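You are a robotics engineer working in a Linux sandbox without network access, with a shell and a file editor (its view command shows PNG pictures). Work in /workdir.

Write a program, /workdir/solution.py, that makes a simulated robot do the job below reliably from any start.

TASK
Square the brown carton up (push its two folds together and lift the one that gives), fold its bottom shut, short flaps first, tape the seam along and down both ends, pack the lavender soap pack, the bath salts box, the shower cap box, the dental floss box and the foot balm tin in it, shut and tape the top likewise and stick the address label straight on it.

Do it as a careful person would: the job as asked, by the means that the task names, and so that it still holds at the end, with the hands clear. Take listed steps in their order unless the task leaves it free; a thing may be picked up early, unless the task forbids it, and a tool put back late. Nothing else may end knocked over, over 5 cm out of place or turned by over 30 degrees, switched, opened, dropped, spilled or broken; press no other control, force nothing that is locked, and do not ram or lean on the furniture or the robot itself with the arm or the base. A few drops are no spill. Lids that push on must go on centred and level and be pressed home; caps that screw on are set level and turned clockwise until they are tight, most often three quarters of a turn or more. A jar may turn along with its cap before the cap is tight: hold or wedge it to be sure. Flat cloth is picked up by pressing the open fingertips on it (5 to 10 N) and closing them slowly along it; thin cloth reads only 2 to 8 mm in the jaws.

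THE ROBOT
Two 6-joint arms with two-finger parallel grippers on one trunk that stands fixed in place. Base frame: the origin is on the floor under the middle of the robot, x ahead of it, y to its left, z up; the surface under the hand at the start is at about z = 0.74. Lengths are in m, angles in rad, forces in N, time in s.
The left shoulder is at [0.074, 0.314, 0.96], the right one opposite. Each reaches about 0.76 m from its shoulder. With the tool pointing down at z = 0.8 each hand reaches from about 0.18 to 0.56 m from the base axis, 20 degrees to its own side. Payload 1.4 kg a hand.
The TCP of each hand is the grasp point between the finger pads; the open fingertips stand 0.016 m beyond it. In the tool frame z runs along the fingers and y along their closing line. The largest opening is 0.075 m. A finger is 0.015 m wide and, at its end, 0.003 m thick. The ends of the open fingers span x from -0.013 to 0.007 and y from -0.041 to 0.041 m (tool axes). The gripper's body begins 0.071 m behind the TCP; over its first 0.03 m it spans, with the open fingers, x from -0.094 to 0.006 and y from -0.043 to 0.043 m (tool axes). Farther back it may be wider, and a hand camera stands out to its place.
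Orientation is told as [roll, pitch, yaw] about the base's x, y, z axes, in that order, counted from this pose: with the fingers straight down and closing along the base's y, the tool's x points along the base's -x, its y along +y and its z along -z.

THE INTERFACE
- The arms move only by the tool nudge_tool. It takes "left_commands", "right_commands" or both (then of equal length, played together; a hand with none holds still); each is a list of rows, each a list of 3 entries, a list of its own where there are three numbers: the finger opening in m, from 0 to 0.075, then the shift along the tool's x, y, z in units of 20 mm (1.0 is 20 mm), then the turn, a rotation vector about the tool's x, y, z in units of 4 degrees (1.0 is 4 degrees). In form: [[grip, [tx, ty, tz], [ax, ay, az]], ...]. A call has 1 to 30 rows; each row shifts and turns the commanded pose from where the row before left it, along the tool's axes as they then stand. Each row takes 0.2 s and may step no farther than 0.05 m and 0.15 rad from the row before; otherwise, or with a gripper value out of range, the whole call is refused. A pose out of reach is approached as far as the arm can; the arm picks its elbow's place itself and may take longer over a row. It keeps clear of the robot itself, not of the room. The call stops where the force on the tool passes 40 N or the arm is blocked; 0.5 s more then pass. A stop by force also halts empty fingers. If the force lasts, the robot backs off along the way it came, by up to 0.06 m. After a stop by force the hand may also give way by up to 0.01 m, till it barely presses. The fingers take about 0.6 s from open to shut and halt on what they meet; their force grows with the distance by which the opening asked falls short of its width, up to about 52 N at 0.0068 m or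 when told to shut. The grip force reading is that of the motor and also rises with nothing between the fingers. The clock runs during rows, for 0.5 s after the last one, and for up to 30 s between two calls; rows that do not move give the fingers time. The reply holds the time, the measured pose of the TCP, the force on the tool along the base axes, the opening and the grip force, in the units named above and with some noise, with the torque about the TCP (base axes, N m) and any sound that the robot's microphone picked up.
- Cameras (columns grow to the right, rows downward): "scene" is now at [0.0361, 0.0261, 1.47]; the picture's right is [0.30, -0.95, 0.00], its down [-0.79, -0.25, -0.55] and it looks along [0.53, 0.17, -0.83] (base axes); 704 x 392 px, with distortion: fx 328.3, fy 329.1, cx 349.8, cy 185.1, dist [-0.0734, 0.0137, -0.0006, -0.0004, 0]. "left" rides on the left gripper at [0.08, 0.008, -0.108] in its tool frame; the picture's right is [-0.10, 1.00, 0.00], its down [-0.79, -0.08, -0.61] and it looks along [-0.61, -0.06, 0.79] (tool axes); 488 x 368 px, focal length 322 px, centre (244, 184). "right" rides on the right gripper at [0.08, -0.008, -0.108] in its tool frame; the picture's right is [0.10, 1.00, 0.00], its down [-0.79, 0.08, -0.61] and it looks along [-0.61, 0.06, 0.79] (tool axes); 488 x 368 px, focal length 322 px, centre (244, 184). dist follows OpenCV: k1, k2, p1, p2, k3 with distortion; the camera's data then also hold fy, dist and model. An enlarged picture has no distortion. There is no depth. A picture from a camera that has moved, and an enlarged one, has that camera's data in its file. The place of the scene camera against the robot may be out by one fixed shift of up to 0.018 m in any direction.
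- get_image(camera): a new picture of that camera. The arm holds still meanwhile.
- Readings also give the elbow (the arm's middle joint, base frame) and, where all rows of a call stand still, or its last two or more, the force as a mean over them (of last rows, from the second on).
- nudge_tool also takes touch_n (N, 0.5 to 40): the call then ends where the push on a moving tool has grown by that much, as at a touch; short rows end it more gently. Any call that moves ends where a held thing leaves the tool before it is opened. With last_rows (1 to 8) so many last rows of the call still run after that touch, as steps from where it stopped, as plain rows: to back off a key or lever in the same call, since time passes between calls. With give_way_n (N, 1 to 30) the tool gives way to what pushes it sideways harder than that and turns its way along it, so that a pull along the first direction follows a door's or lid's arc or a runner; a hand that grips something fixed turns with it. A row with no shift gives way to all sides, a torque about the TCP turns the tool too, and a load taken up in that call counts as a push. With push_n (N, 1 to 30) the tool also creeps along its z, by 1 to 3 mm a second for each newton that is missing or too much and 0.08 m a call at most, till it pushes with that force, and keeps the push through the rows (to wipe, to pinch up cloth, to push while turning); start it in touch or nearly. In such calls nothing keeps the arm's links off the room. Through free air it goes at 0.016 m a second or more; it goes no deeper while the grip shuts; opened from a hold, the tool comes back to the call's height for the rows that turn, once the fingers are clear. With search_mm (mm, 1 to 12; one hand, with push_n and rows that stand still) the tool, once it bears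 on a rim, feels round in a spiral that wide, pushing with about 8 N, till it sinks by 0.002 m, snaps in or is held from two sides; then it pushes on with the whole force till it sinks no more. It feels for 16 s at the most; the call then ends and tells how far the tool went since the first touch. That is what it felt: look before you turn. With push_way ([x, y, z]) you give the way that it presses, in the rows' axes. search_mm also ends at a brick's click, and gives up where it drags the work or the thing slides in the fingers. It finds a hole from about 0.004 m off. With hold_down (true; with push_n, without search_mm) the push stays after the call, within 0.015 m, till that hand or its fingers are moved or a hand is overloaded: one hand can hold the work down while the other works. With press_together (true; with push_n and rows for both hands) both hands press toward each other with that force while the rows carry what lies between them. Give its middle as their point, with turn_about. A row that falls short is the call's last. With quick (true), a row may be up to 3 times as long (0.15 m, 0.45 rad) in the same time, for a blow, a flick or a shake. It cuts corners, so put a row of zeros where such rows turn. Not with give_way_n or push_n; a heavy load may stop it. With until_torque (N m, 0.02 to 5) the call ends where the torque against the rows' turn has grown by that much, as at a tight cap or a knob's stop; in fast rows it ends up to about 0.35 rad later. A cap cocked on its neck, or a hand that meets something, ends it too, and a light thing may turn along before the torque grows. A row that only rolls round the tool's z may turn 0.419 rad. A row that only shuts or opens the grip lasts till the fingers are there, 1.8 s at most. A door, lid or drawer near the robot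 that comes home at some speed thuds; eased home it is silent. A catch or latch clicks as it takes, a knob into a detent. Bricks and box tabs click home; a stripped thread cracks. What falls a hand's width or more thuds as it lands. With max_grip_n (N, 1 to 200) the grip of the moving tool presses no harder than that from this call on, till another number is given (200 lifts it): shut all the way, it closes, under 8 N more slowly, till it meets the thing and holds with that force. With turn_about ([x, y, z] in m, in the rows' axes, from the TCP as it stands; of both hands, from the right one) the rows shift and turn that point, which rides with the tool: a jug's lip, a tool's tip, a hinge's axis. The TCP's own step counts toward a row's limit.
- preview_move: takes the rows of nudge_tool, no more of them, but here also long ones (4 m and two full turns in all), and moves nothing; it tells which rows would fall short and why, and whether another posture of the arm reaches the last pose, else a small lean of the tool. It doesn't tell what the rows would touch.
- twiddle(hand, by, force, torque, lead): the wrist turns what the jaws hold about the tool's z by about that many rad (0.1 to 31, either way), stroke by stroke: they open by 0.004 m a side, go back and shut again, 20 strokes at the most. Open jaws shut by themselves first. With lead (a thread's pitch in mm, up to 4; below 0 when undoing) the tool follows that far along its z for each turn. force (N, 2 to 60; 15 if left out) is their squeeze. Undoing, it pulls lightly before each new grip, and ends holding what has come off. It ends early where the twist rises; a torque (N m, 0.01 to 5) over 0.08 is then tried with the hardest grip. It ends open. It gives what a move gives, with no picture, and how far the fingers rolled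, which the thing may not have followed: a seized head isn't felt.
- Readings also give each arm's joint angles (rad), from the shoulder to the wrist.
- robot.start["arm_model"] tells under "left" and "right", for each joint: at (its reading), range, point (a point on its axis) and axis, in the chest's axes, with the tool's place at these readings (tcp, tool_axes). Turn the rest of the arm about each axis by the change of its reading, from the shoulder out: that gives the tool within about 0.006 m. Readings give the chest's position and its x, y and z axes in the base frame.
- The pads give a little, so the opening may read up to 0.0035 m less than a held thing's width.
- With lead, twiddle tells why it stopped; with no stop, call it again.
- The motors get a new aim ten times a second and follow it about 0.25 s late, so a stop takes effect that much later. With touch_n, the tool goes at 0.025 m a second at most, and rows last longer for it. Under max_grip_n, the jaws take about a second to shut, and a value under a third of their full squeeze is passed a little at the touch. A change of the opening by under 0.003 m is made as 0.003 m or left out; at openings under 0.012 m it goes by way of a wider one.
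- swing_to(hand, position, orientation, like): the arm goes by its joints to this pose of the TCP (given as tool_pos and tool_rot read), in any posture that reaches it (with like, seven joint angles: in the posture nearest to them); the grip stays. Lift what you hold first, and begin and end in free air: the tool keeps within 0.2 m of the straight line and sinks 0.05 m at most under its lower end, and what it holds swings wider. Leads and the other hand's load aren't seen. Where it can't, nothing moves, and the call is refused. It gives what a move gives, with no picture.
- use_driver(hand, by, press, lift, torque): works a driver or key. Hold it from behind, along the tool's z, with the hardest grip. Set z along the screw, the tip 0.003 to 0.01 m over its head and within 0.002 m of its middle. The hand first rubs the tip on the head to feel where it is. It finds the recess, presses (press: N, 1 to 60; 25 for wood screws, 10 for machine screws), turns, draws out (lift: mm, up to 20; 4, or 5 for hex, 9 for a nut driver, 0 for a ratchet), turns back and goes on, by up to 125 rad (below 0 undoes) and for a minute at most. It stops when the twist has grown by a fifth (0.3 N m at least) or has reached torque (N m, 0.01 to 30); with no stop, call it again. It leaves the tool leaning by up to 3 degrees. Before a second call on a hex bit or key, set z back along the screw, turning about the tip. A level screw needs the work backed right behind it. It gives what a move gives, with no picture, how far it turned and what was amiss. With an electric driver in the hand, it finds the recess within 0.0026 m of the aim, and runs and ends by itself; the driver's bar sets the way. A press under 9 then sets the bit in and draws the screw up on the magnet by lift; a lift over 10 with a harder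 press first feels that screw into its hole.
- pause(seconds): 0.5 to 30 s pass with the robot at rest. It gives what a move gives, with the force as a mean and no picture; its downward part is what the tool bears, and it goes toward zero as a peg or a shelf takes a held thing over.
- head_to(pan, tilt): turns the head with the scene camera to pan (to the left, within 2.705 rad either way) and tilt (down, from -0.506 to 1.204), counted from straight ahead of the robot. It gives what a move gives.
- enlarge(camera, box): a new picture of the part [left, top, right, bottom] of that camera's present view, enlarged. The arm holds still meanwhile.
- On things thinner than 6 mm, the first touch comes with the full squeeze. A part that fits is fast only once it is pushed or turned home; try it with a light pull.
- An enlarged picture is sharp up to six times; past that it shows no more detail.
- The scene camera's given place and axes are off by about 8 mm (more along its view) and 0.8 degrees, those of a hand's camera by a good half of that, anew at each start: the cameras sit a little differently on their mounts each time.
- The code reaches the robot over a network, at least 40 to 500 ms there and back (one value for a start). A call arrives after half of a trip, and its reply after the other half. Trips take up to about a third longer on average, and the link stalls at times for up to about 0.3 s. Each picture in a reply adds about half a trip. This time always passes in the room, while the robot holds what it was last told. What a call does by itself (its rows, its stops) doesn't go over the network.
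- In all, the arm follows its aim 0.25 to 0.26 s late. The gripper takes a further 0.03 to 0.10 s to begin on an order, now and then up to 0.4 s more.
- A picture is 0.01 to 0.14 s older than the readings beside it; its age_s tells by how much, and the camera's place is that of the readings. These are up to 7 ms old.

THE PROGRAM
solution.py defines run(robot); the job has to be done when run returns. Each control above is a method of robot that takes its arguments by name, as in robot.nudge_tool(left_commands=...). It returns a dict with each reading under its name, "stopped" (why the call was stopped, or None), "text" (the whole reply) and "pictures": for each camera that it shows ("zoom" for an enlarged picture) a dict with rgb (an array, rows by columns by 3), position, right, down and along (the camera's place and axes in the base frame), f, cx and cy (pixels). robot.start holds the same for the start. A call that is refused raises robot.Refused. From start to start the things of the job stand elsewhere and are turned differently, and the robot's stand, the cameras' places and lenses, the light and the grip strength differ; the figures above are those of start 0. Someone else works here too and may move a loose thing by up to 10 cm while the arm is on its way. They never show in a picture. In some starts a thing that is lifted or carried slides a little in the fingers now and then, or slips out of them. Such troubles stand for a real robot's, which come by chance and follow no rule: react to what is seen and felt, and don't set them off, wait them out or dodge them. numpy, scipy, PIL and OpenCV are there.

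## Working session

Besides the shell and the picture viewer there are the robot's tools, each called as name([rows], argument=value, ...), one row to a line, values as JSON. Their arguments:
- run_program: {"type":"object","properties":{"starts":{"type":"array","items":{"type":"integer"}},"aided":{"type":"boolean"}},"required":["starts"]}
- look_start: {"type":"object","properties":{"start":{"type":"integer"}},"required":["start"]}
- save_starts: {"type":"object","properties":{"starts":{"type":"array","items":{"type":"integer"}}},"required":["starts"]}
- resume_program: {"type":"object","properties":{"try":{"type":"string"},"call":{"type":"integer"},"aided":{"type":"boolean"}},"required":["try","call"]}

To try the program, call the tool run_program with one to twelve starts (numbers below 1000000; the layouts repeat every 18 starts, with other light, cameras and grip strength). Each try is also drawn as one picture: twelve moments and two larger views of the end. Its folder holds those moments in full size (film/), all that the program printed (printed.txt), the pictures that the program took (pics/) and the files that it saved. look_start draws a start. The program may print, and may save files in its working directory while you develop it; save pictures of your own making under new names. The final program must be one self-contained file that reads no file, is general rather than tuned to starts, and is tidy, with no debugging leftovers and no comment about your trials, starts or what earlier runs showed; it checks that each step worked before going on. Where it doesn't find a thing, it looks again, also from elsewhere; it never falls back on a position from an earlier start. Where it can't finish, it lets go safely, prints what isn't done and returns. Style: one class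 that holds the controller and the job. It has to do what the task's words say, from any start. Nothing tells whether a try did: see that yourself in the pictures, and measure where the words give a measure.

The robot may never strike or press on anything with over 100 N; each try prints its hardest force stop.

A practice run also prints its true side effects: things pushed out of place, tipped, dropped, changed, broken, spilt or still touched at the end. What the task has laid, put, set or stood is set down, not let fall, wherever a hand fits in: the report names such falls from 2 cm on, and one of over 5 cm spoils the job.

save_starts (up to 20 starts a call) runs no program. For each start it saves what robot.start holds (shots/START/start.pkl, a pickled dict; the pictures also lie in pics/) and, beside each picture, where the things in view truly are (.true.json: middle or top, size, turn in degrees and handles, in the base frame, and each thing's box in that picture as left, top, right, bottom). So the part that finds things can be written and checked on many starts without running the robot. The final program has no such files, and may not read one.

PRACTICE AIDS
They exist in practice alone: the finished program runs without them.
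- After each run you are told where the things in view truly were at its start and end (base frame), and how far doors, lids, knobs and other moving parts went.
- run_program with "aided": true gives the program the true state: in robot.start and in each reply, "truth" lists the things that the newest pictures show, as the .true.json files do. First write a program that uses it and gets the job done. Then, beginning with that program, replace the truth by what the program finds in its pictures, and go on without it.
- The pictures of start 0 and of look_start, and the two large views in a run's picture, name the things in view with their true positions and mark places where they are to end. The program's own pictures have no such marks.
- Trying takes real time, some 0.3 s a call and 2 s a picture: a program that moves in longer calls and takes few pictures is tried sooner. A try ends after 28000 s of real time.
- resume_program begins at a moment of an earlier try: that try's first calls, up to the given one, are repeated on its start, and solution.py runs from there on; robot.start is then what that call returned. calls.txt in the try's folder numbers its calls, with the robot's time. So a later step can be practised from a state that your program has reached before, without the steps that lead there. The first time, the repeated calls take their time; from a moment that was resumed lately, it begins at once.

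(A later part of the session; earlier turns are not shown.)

View /workdir/v/bottom.png

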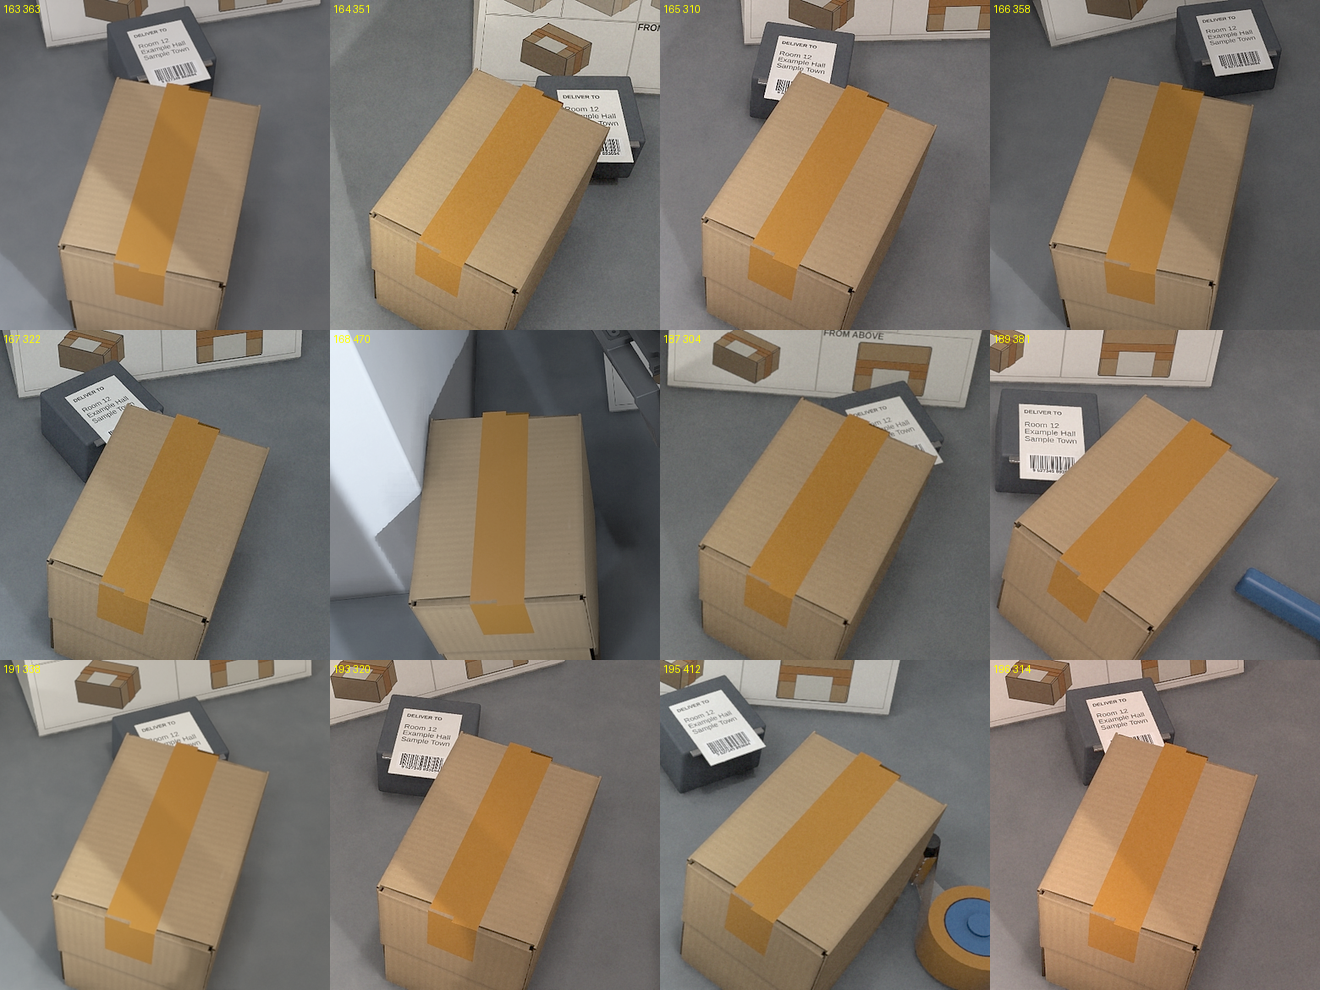

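View /workdir/v/packed.png

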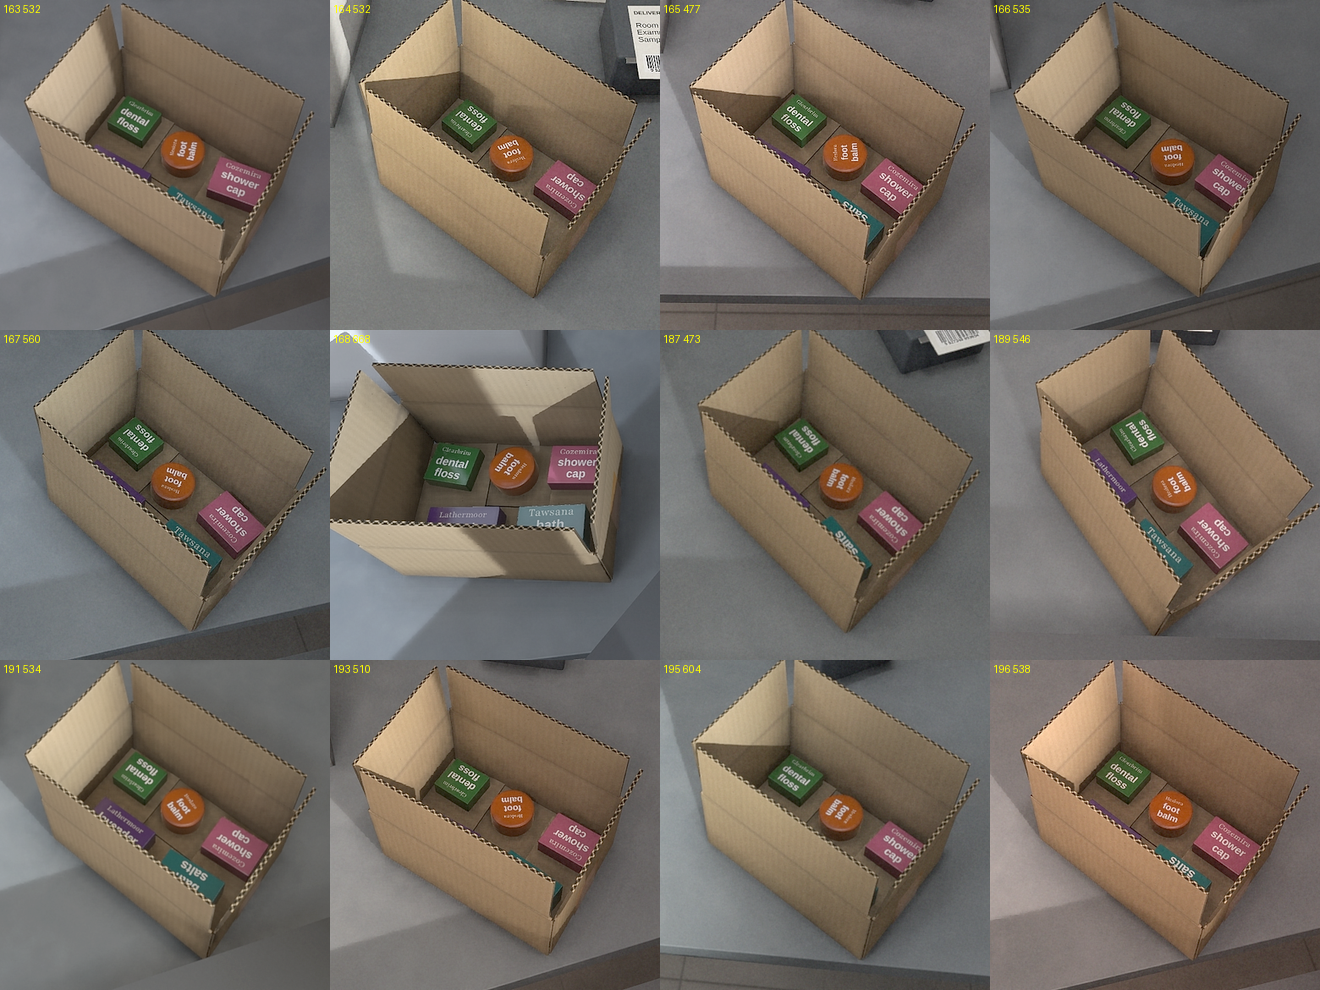

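View /workdir/v/top.png

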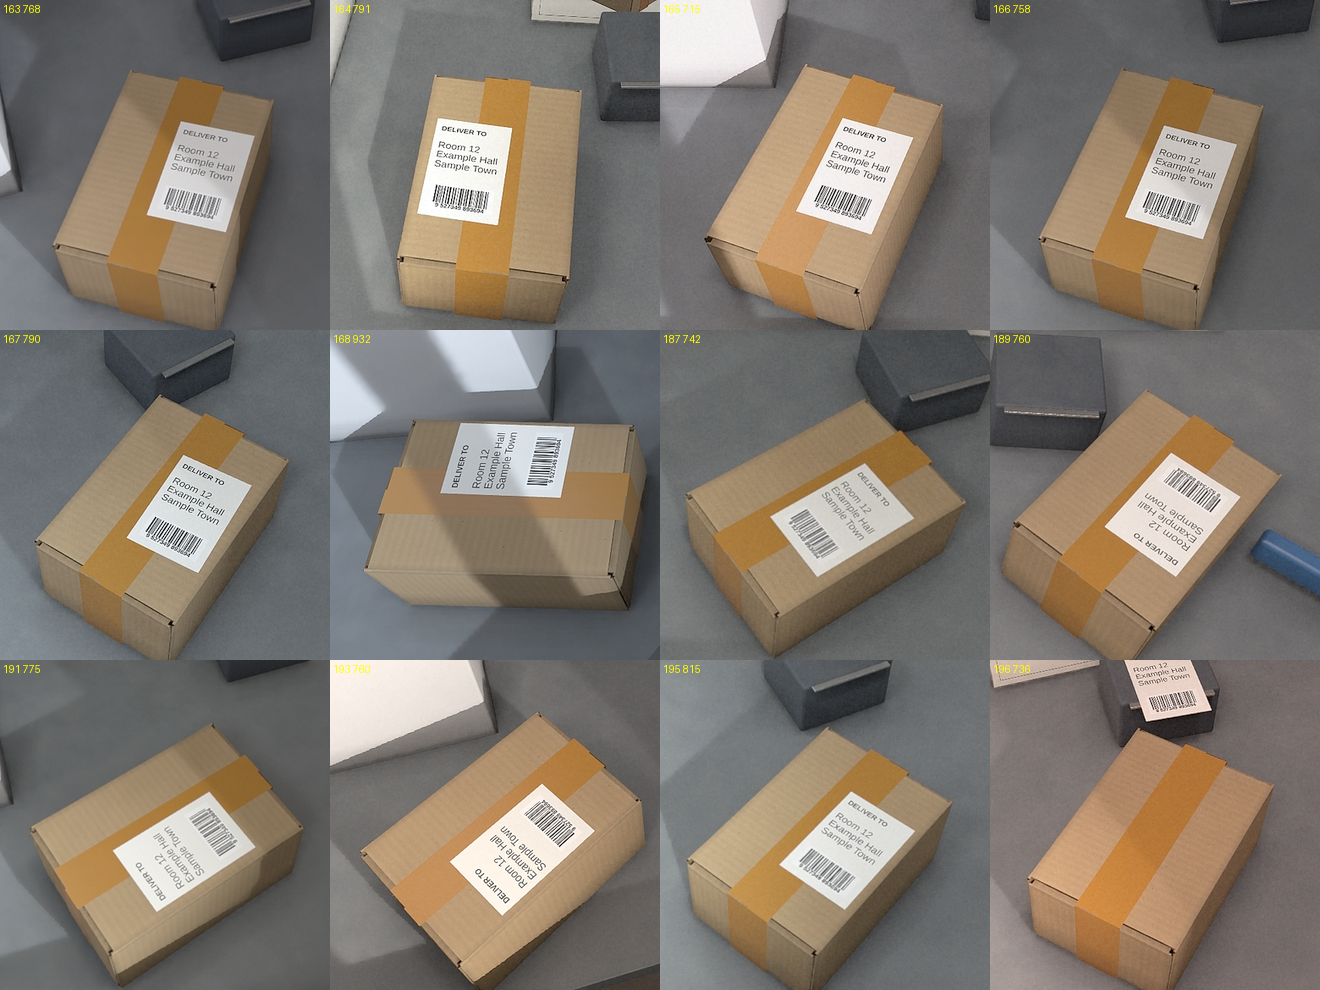

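```bash
cd /workdir && python3 - <<'E'
from PIL import Image,ImageDraw
import glob,numpy as np
num=lambda f:int(f.split('/')[-1].split('_')[0])
def pics(s,kind,a,b): return sorted([f for f in glob.glob(f'runs/147_start{s}/pics/*_{kind}.png') if a<=num(f)<=b],key=num)
def sheet(fs,out,cols,w,h):
    W=Image.new('RGB',(cols*w,h*((len(fs)+cols-1)//cols)))
    for k,f in enumerate(fs):
        im=Image.open(f).convert('RGB');im.thumbnail((w,h));im=Image.fromarray((255*(np.array(im)/255.)**.7).astype('uint8'))
        ImageDraw.Draw(im).text((3,3),f.split('start')[1].replace('/pics/',' '),fill=(255,255,0));W.paste(im,(k%cols*w,k//cols*h))
    W.save(out)
fs=pics(164,'left',0,532)[-5:]+pics(166,'left',0,535)[-5:]+pics(195,'left',0,604)[-5:]+pics(196,'zoom',737,999)[-10:]
sheet(fs,'v/a.png',5,340,240)
E
ls runs/147_start165/pics | grep png | awk -F_ '$1>=305' | tr '\n' ' '
```

```text
309_zoom.png 310_zoom.png 316_right.png 331_zoom.png 333_left.png 347_zoom.png 350_zoom.png 357_zoom.png 358_zoom.png 361_left.png 366_left.png 375_zoom.png 376_zoom.png 377_zoom.png 379_left.png 385_left.png 394_zoom.png 395_zoom.png 397_right.png 407_zoom.png 409_left.png 418_zoom.png 419_zoom.png 422_left.png 428_left.png 437_zoom.png 438_zoom.png 439_zoom.png 441_left.png 447_left.png 456_zoom.png 457_zoom.png 458_zoom.png 460_left.png 467_left.png 476_zoom.png 477_zoom.png 479_left.png 489_zoom.png 492_zoom.png 508_zoom.png 511_right.png 521_zoom.png 523_left.png 533_zoom.png 535_right.png 545_zoom.png 547_left.png 557_zoom.png 559_right.png 564_left.png 567_zoom.png 568_left.png 572_left.png 667_zoom.png 668_zoom.png 669_zoom.png 680_zoom.png 682_right.png 698_zoom.png 699_zoom.png 700_zoom.png 715_zoom.png 716_zoom.png 718_right.png 729_zoom.png 
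```

View /workdir/v/a.png

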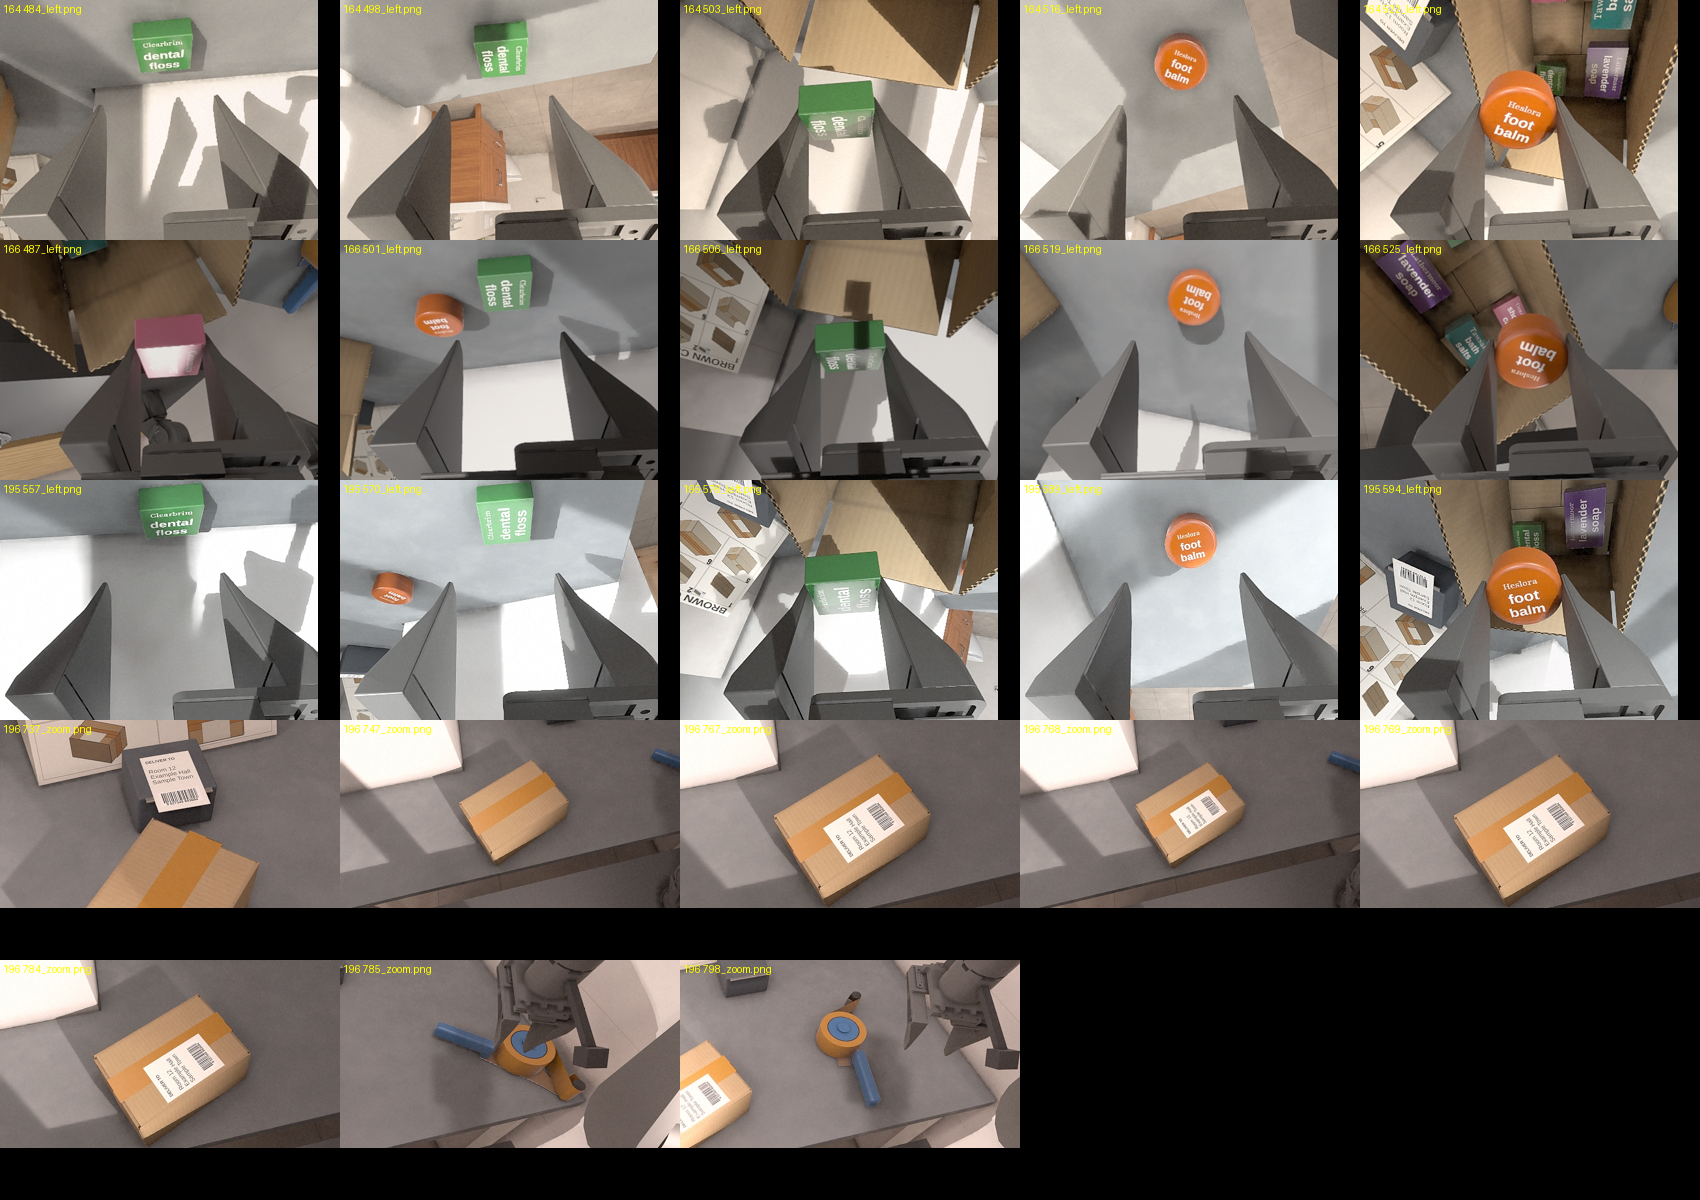

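View /workdir/runs/147_start196/film.png

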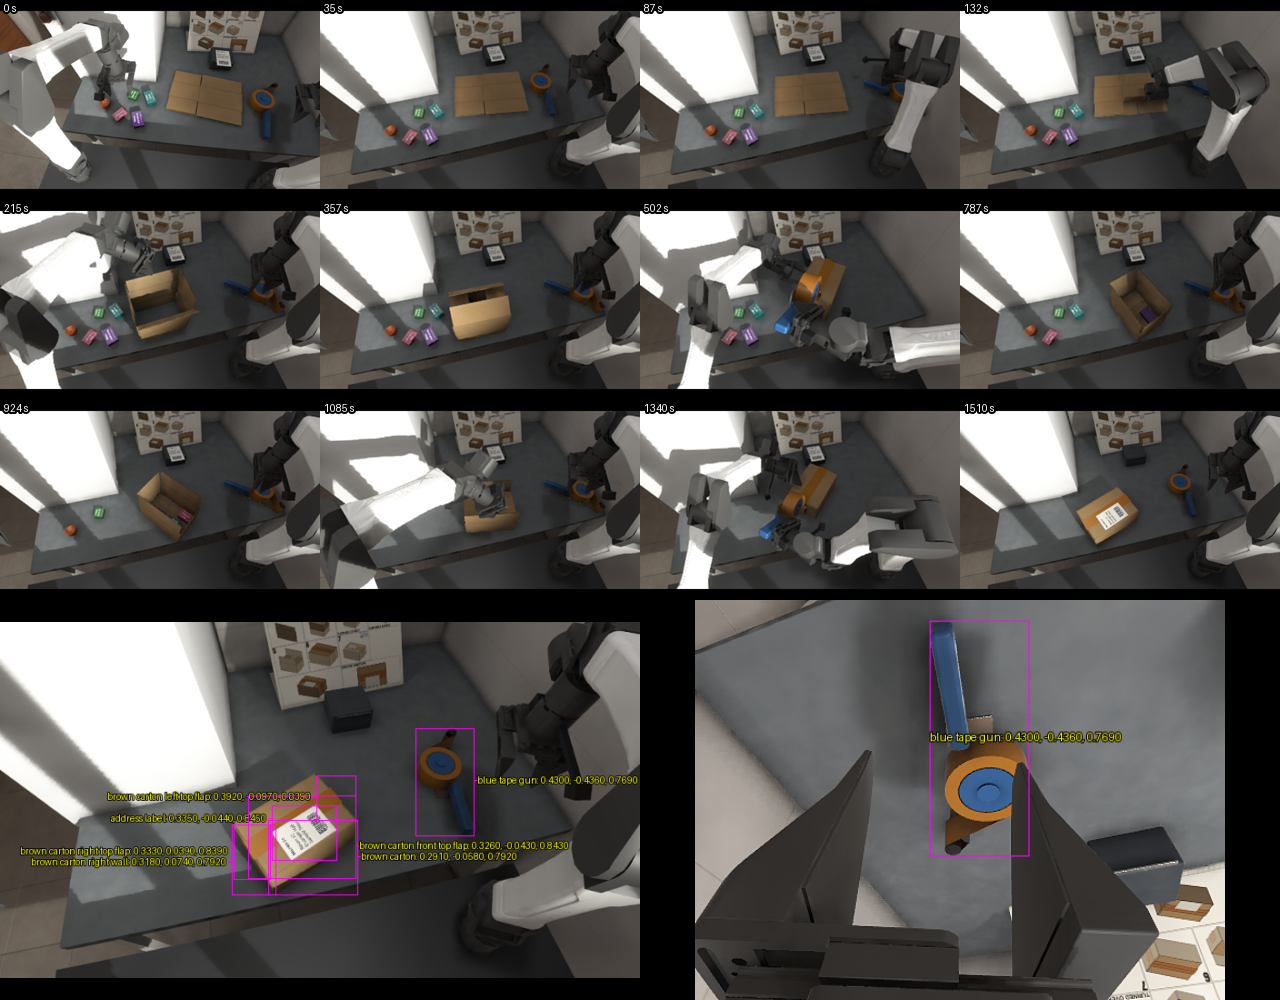

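```bash
cd /workdir && python3 - <<'E'
from PIL import Image,ImageDraw
import glob,numpy as np
num=lambda f:int(f.split('/')[-1].split('_')[0])
fs=[]
for d in sorted(glob.glob('runs/147_start*')):
    F=sorted(glob.glob(d+'/pics/*_zoom.png'),key=num);n=list(map(num,F))
    i=next(i for i in range(1,len(F)) if n[i]-n[i-1]>70)
    fs.append(F[next(k for k in range(i+1,len(F)) if n[k]-n[k-1]>17)])
W=Image.new('RGB',(1600,3*390))
for k,f in enumerate(fs):
    im=Image.open(f).convert('RGB');w,h=im.size;im=im.crop((w//2-200,0,w//2+200,390));im=Image.fromarray((255*(np.array(im)/255.)**.7).astype('uint8'))
    ImageDraw.Draw(im).text((3,3),f.split('start')[1].replace('/pics/',' '),fill=(255,255,0));W.paste(im,(k%4*400,k//4*390))
W.save('v/a.png')
E
python3 -m py_compile solution.py && grep -n "^class \|^import \|^from \|^def run\|print(\|open(\|truth\|pickle" solution.py; grep -n -i "start [0-9]\|run [0-9]\|trial\|debug\|layout\|TODO" solution.py; cmp solution.py runs/147_start196/solution.py && echo identical
```

```text
1:from contextlib import suppress
2:from functools import partial
3:from itertools import product
5:import cv2
6:import numpy as np
7:from scipy.optimize import least_squares
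8:from scipy.sparse.csgraph import dijkstra
9:from scipy.spatial.transform import Rotation
46:class Trouble(Exception):
718:class Packer:
2508:    def flap_left_open(self):
2530:                    and (rest.min() > 48 or not self.flap_left_open()))
2931:                print(f'Not done, because {reason}:', ', '.join(name for name, *_ in steps[number:]))
2933:        print('The carton is packed, taped and labelled.')
2936:def run(robot):
895:        Clouds of random trials move toward their best members and shrink; the worse half is dropped now and then.
900:        def rated(trials):
902:            numbers = low + trials.reshape(-1, len(low)) * (high - low)
906:            return rates.reshape(trials.shape[:-1])
909:            trials = self.random.random((3, 192, len(low)))
910:            middles = np.vstack(trials)[np.argsort(-np.concatenate([rated(part) for part in trials]))[:12], None]
914:                trials = np.clip(middles + spreads * self.random.normal(size=(len(middles), size, len(low))), 0, 1)
915:                rates = rated(trials)
916:                elite = np.take_along_axis(trials, np.argsort(-rates)[:, :size // 5, None], 1)
936:            trials = way[-1] + vec(0.015, 0.03, 0.045)[:, None, None] * unit(self.random.normal(size=(400, 6))) / SWEEPS
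937:            within = np.minimum(trials - Q_MIN, Q_MAX - trials).min(-1) > 0.02
938:            gains = (self.clearance(hand, trials, ignore) - room) * within / vec(1, 2, 3)[:, None]
942:            way.append(trials[-1, best])
1341:            trials, half = np.arange(-70, (70, 100)[wall % 2]), (LENGTH, WIDTH)[wall % 2] / 2 - 0.012
1342:            points = apply(self.carton @ flap_frame(self.shear, wall, trials),
1346:            away = np.abs(trials - expected)
1349:            self.flaps[UPPER, wall] = trials[ripple.argmax()] if shown[wall] else expected
1640:        def layout(along, side, skew, lean, left_along, left_side, left_skew, x, y, yaw, tilt, peak, turn, more, splay,
1653:            tool, grips, keys = layout(*choice)
1678:        return layout(*choice)
identical
```

View /workdir/v/a.png

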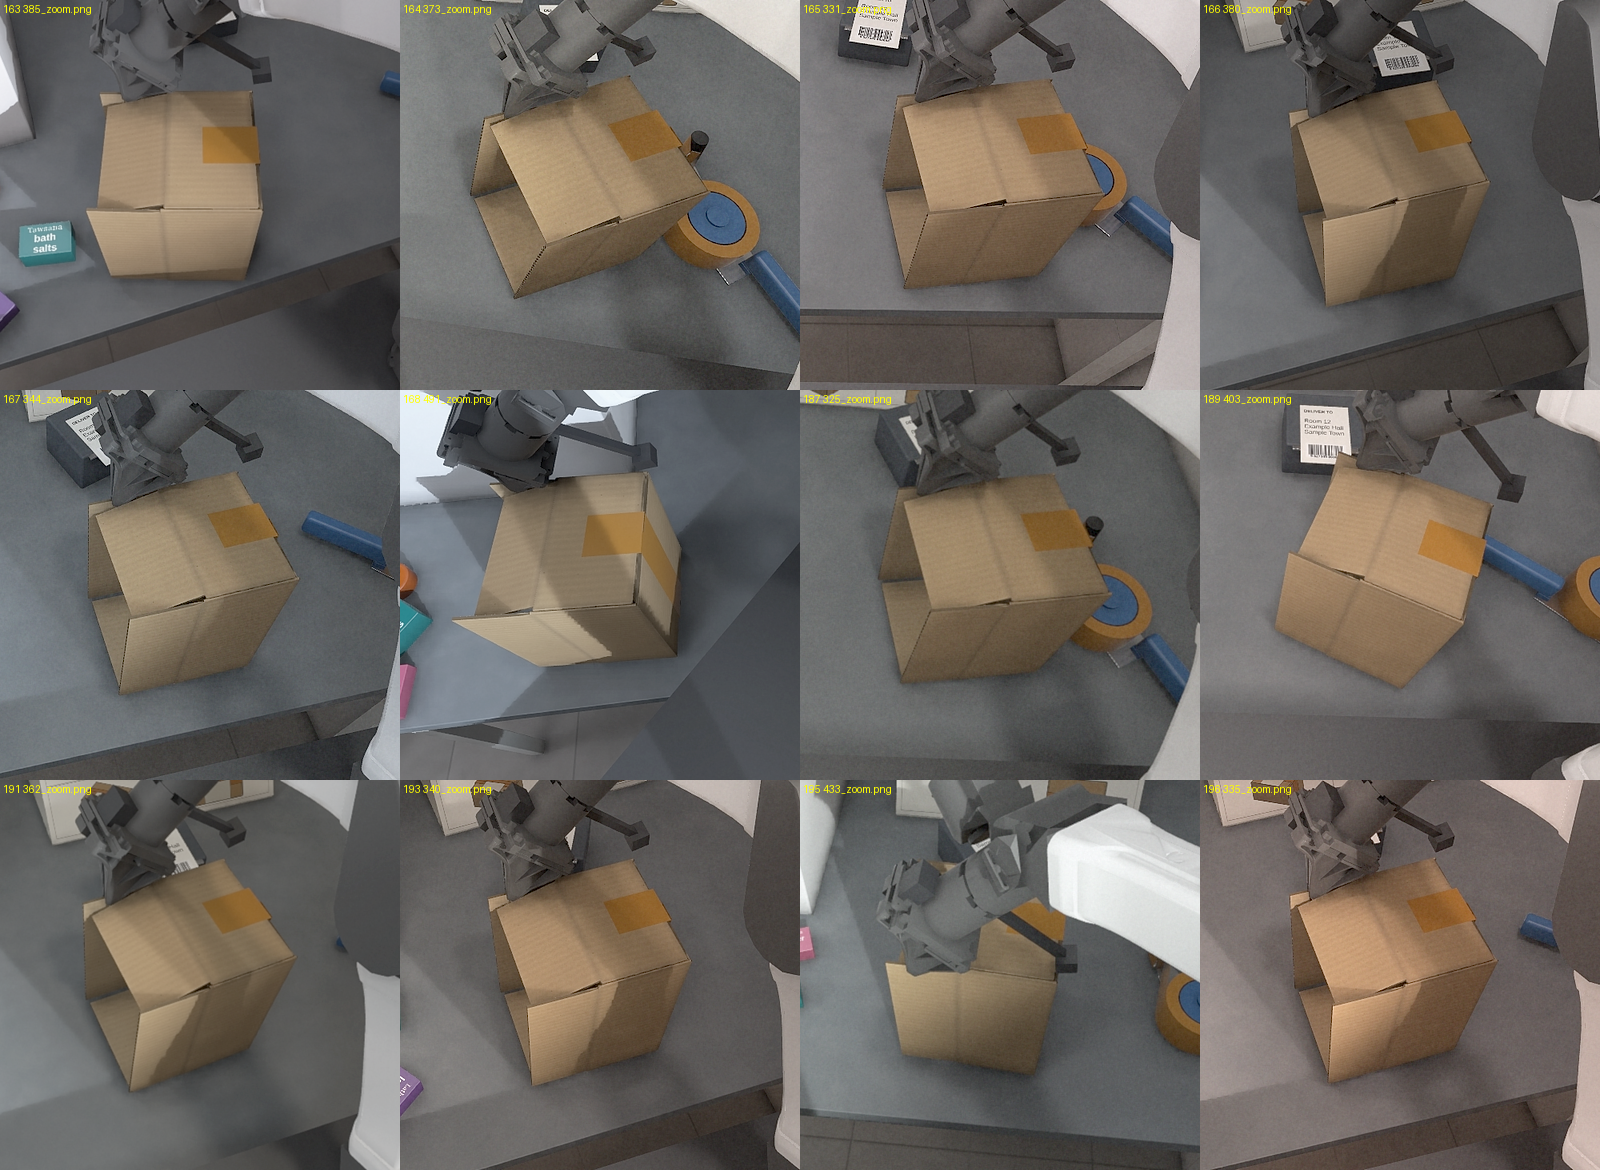

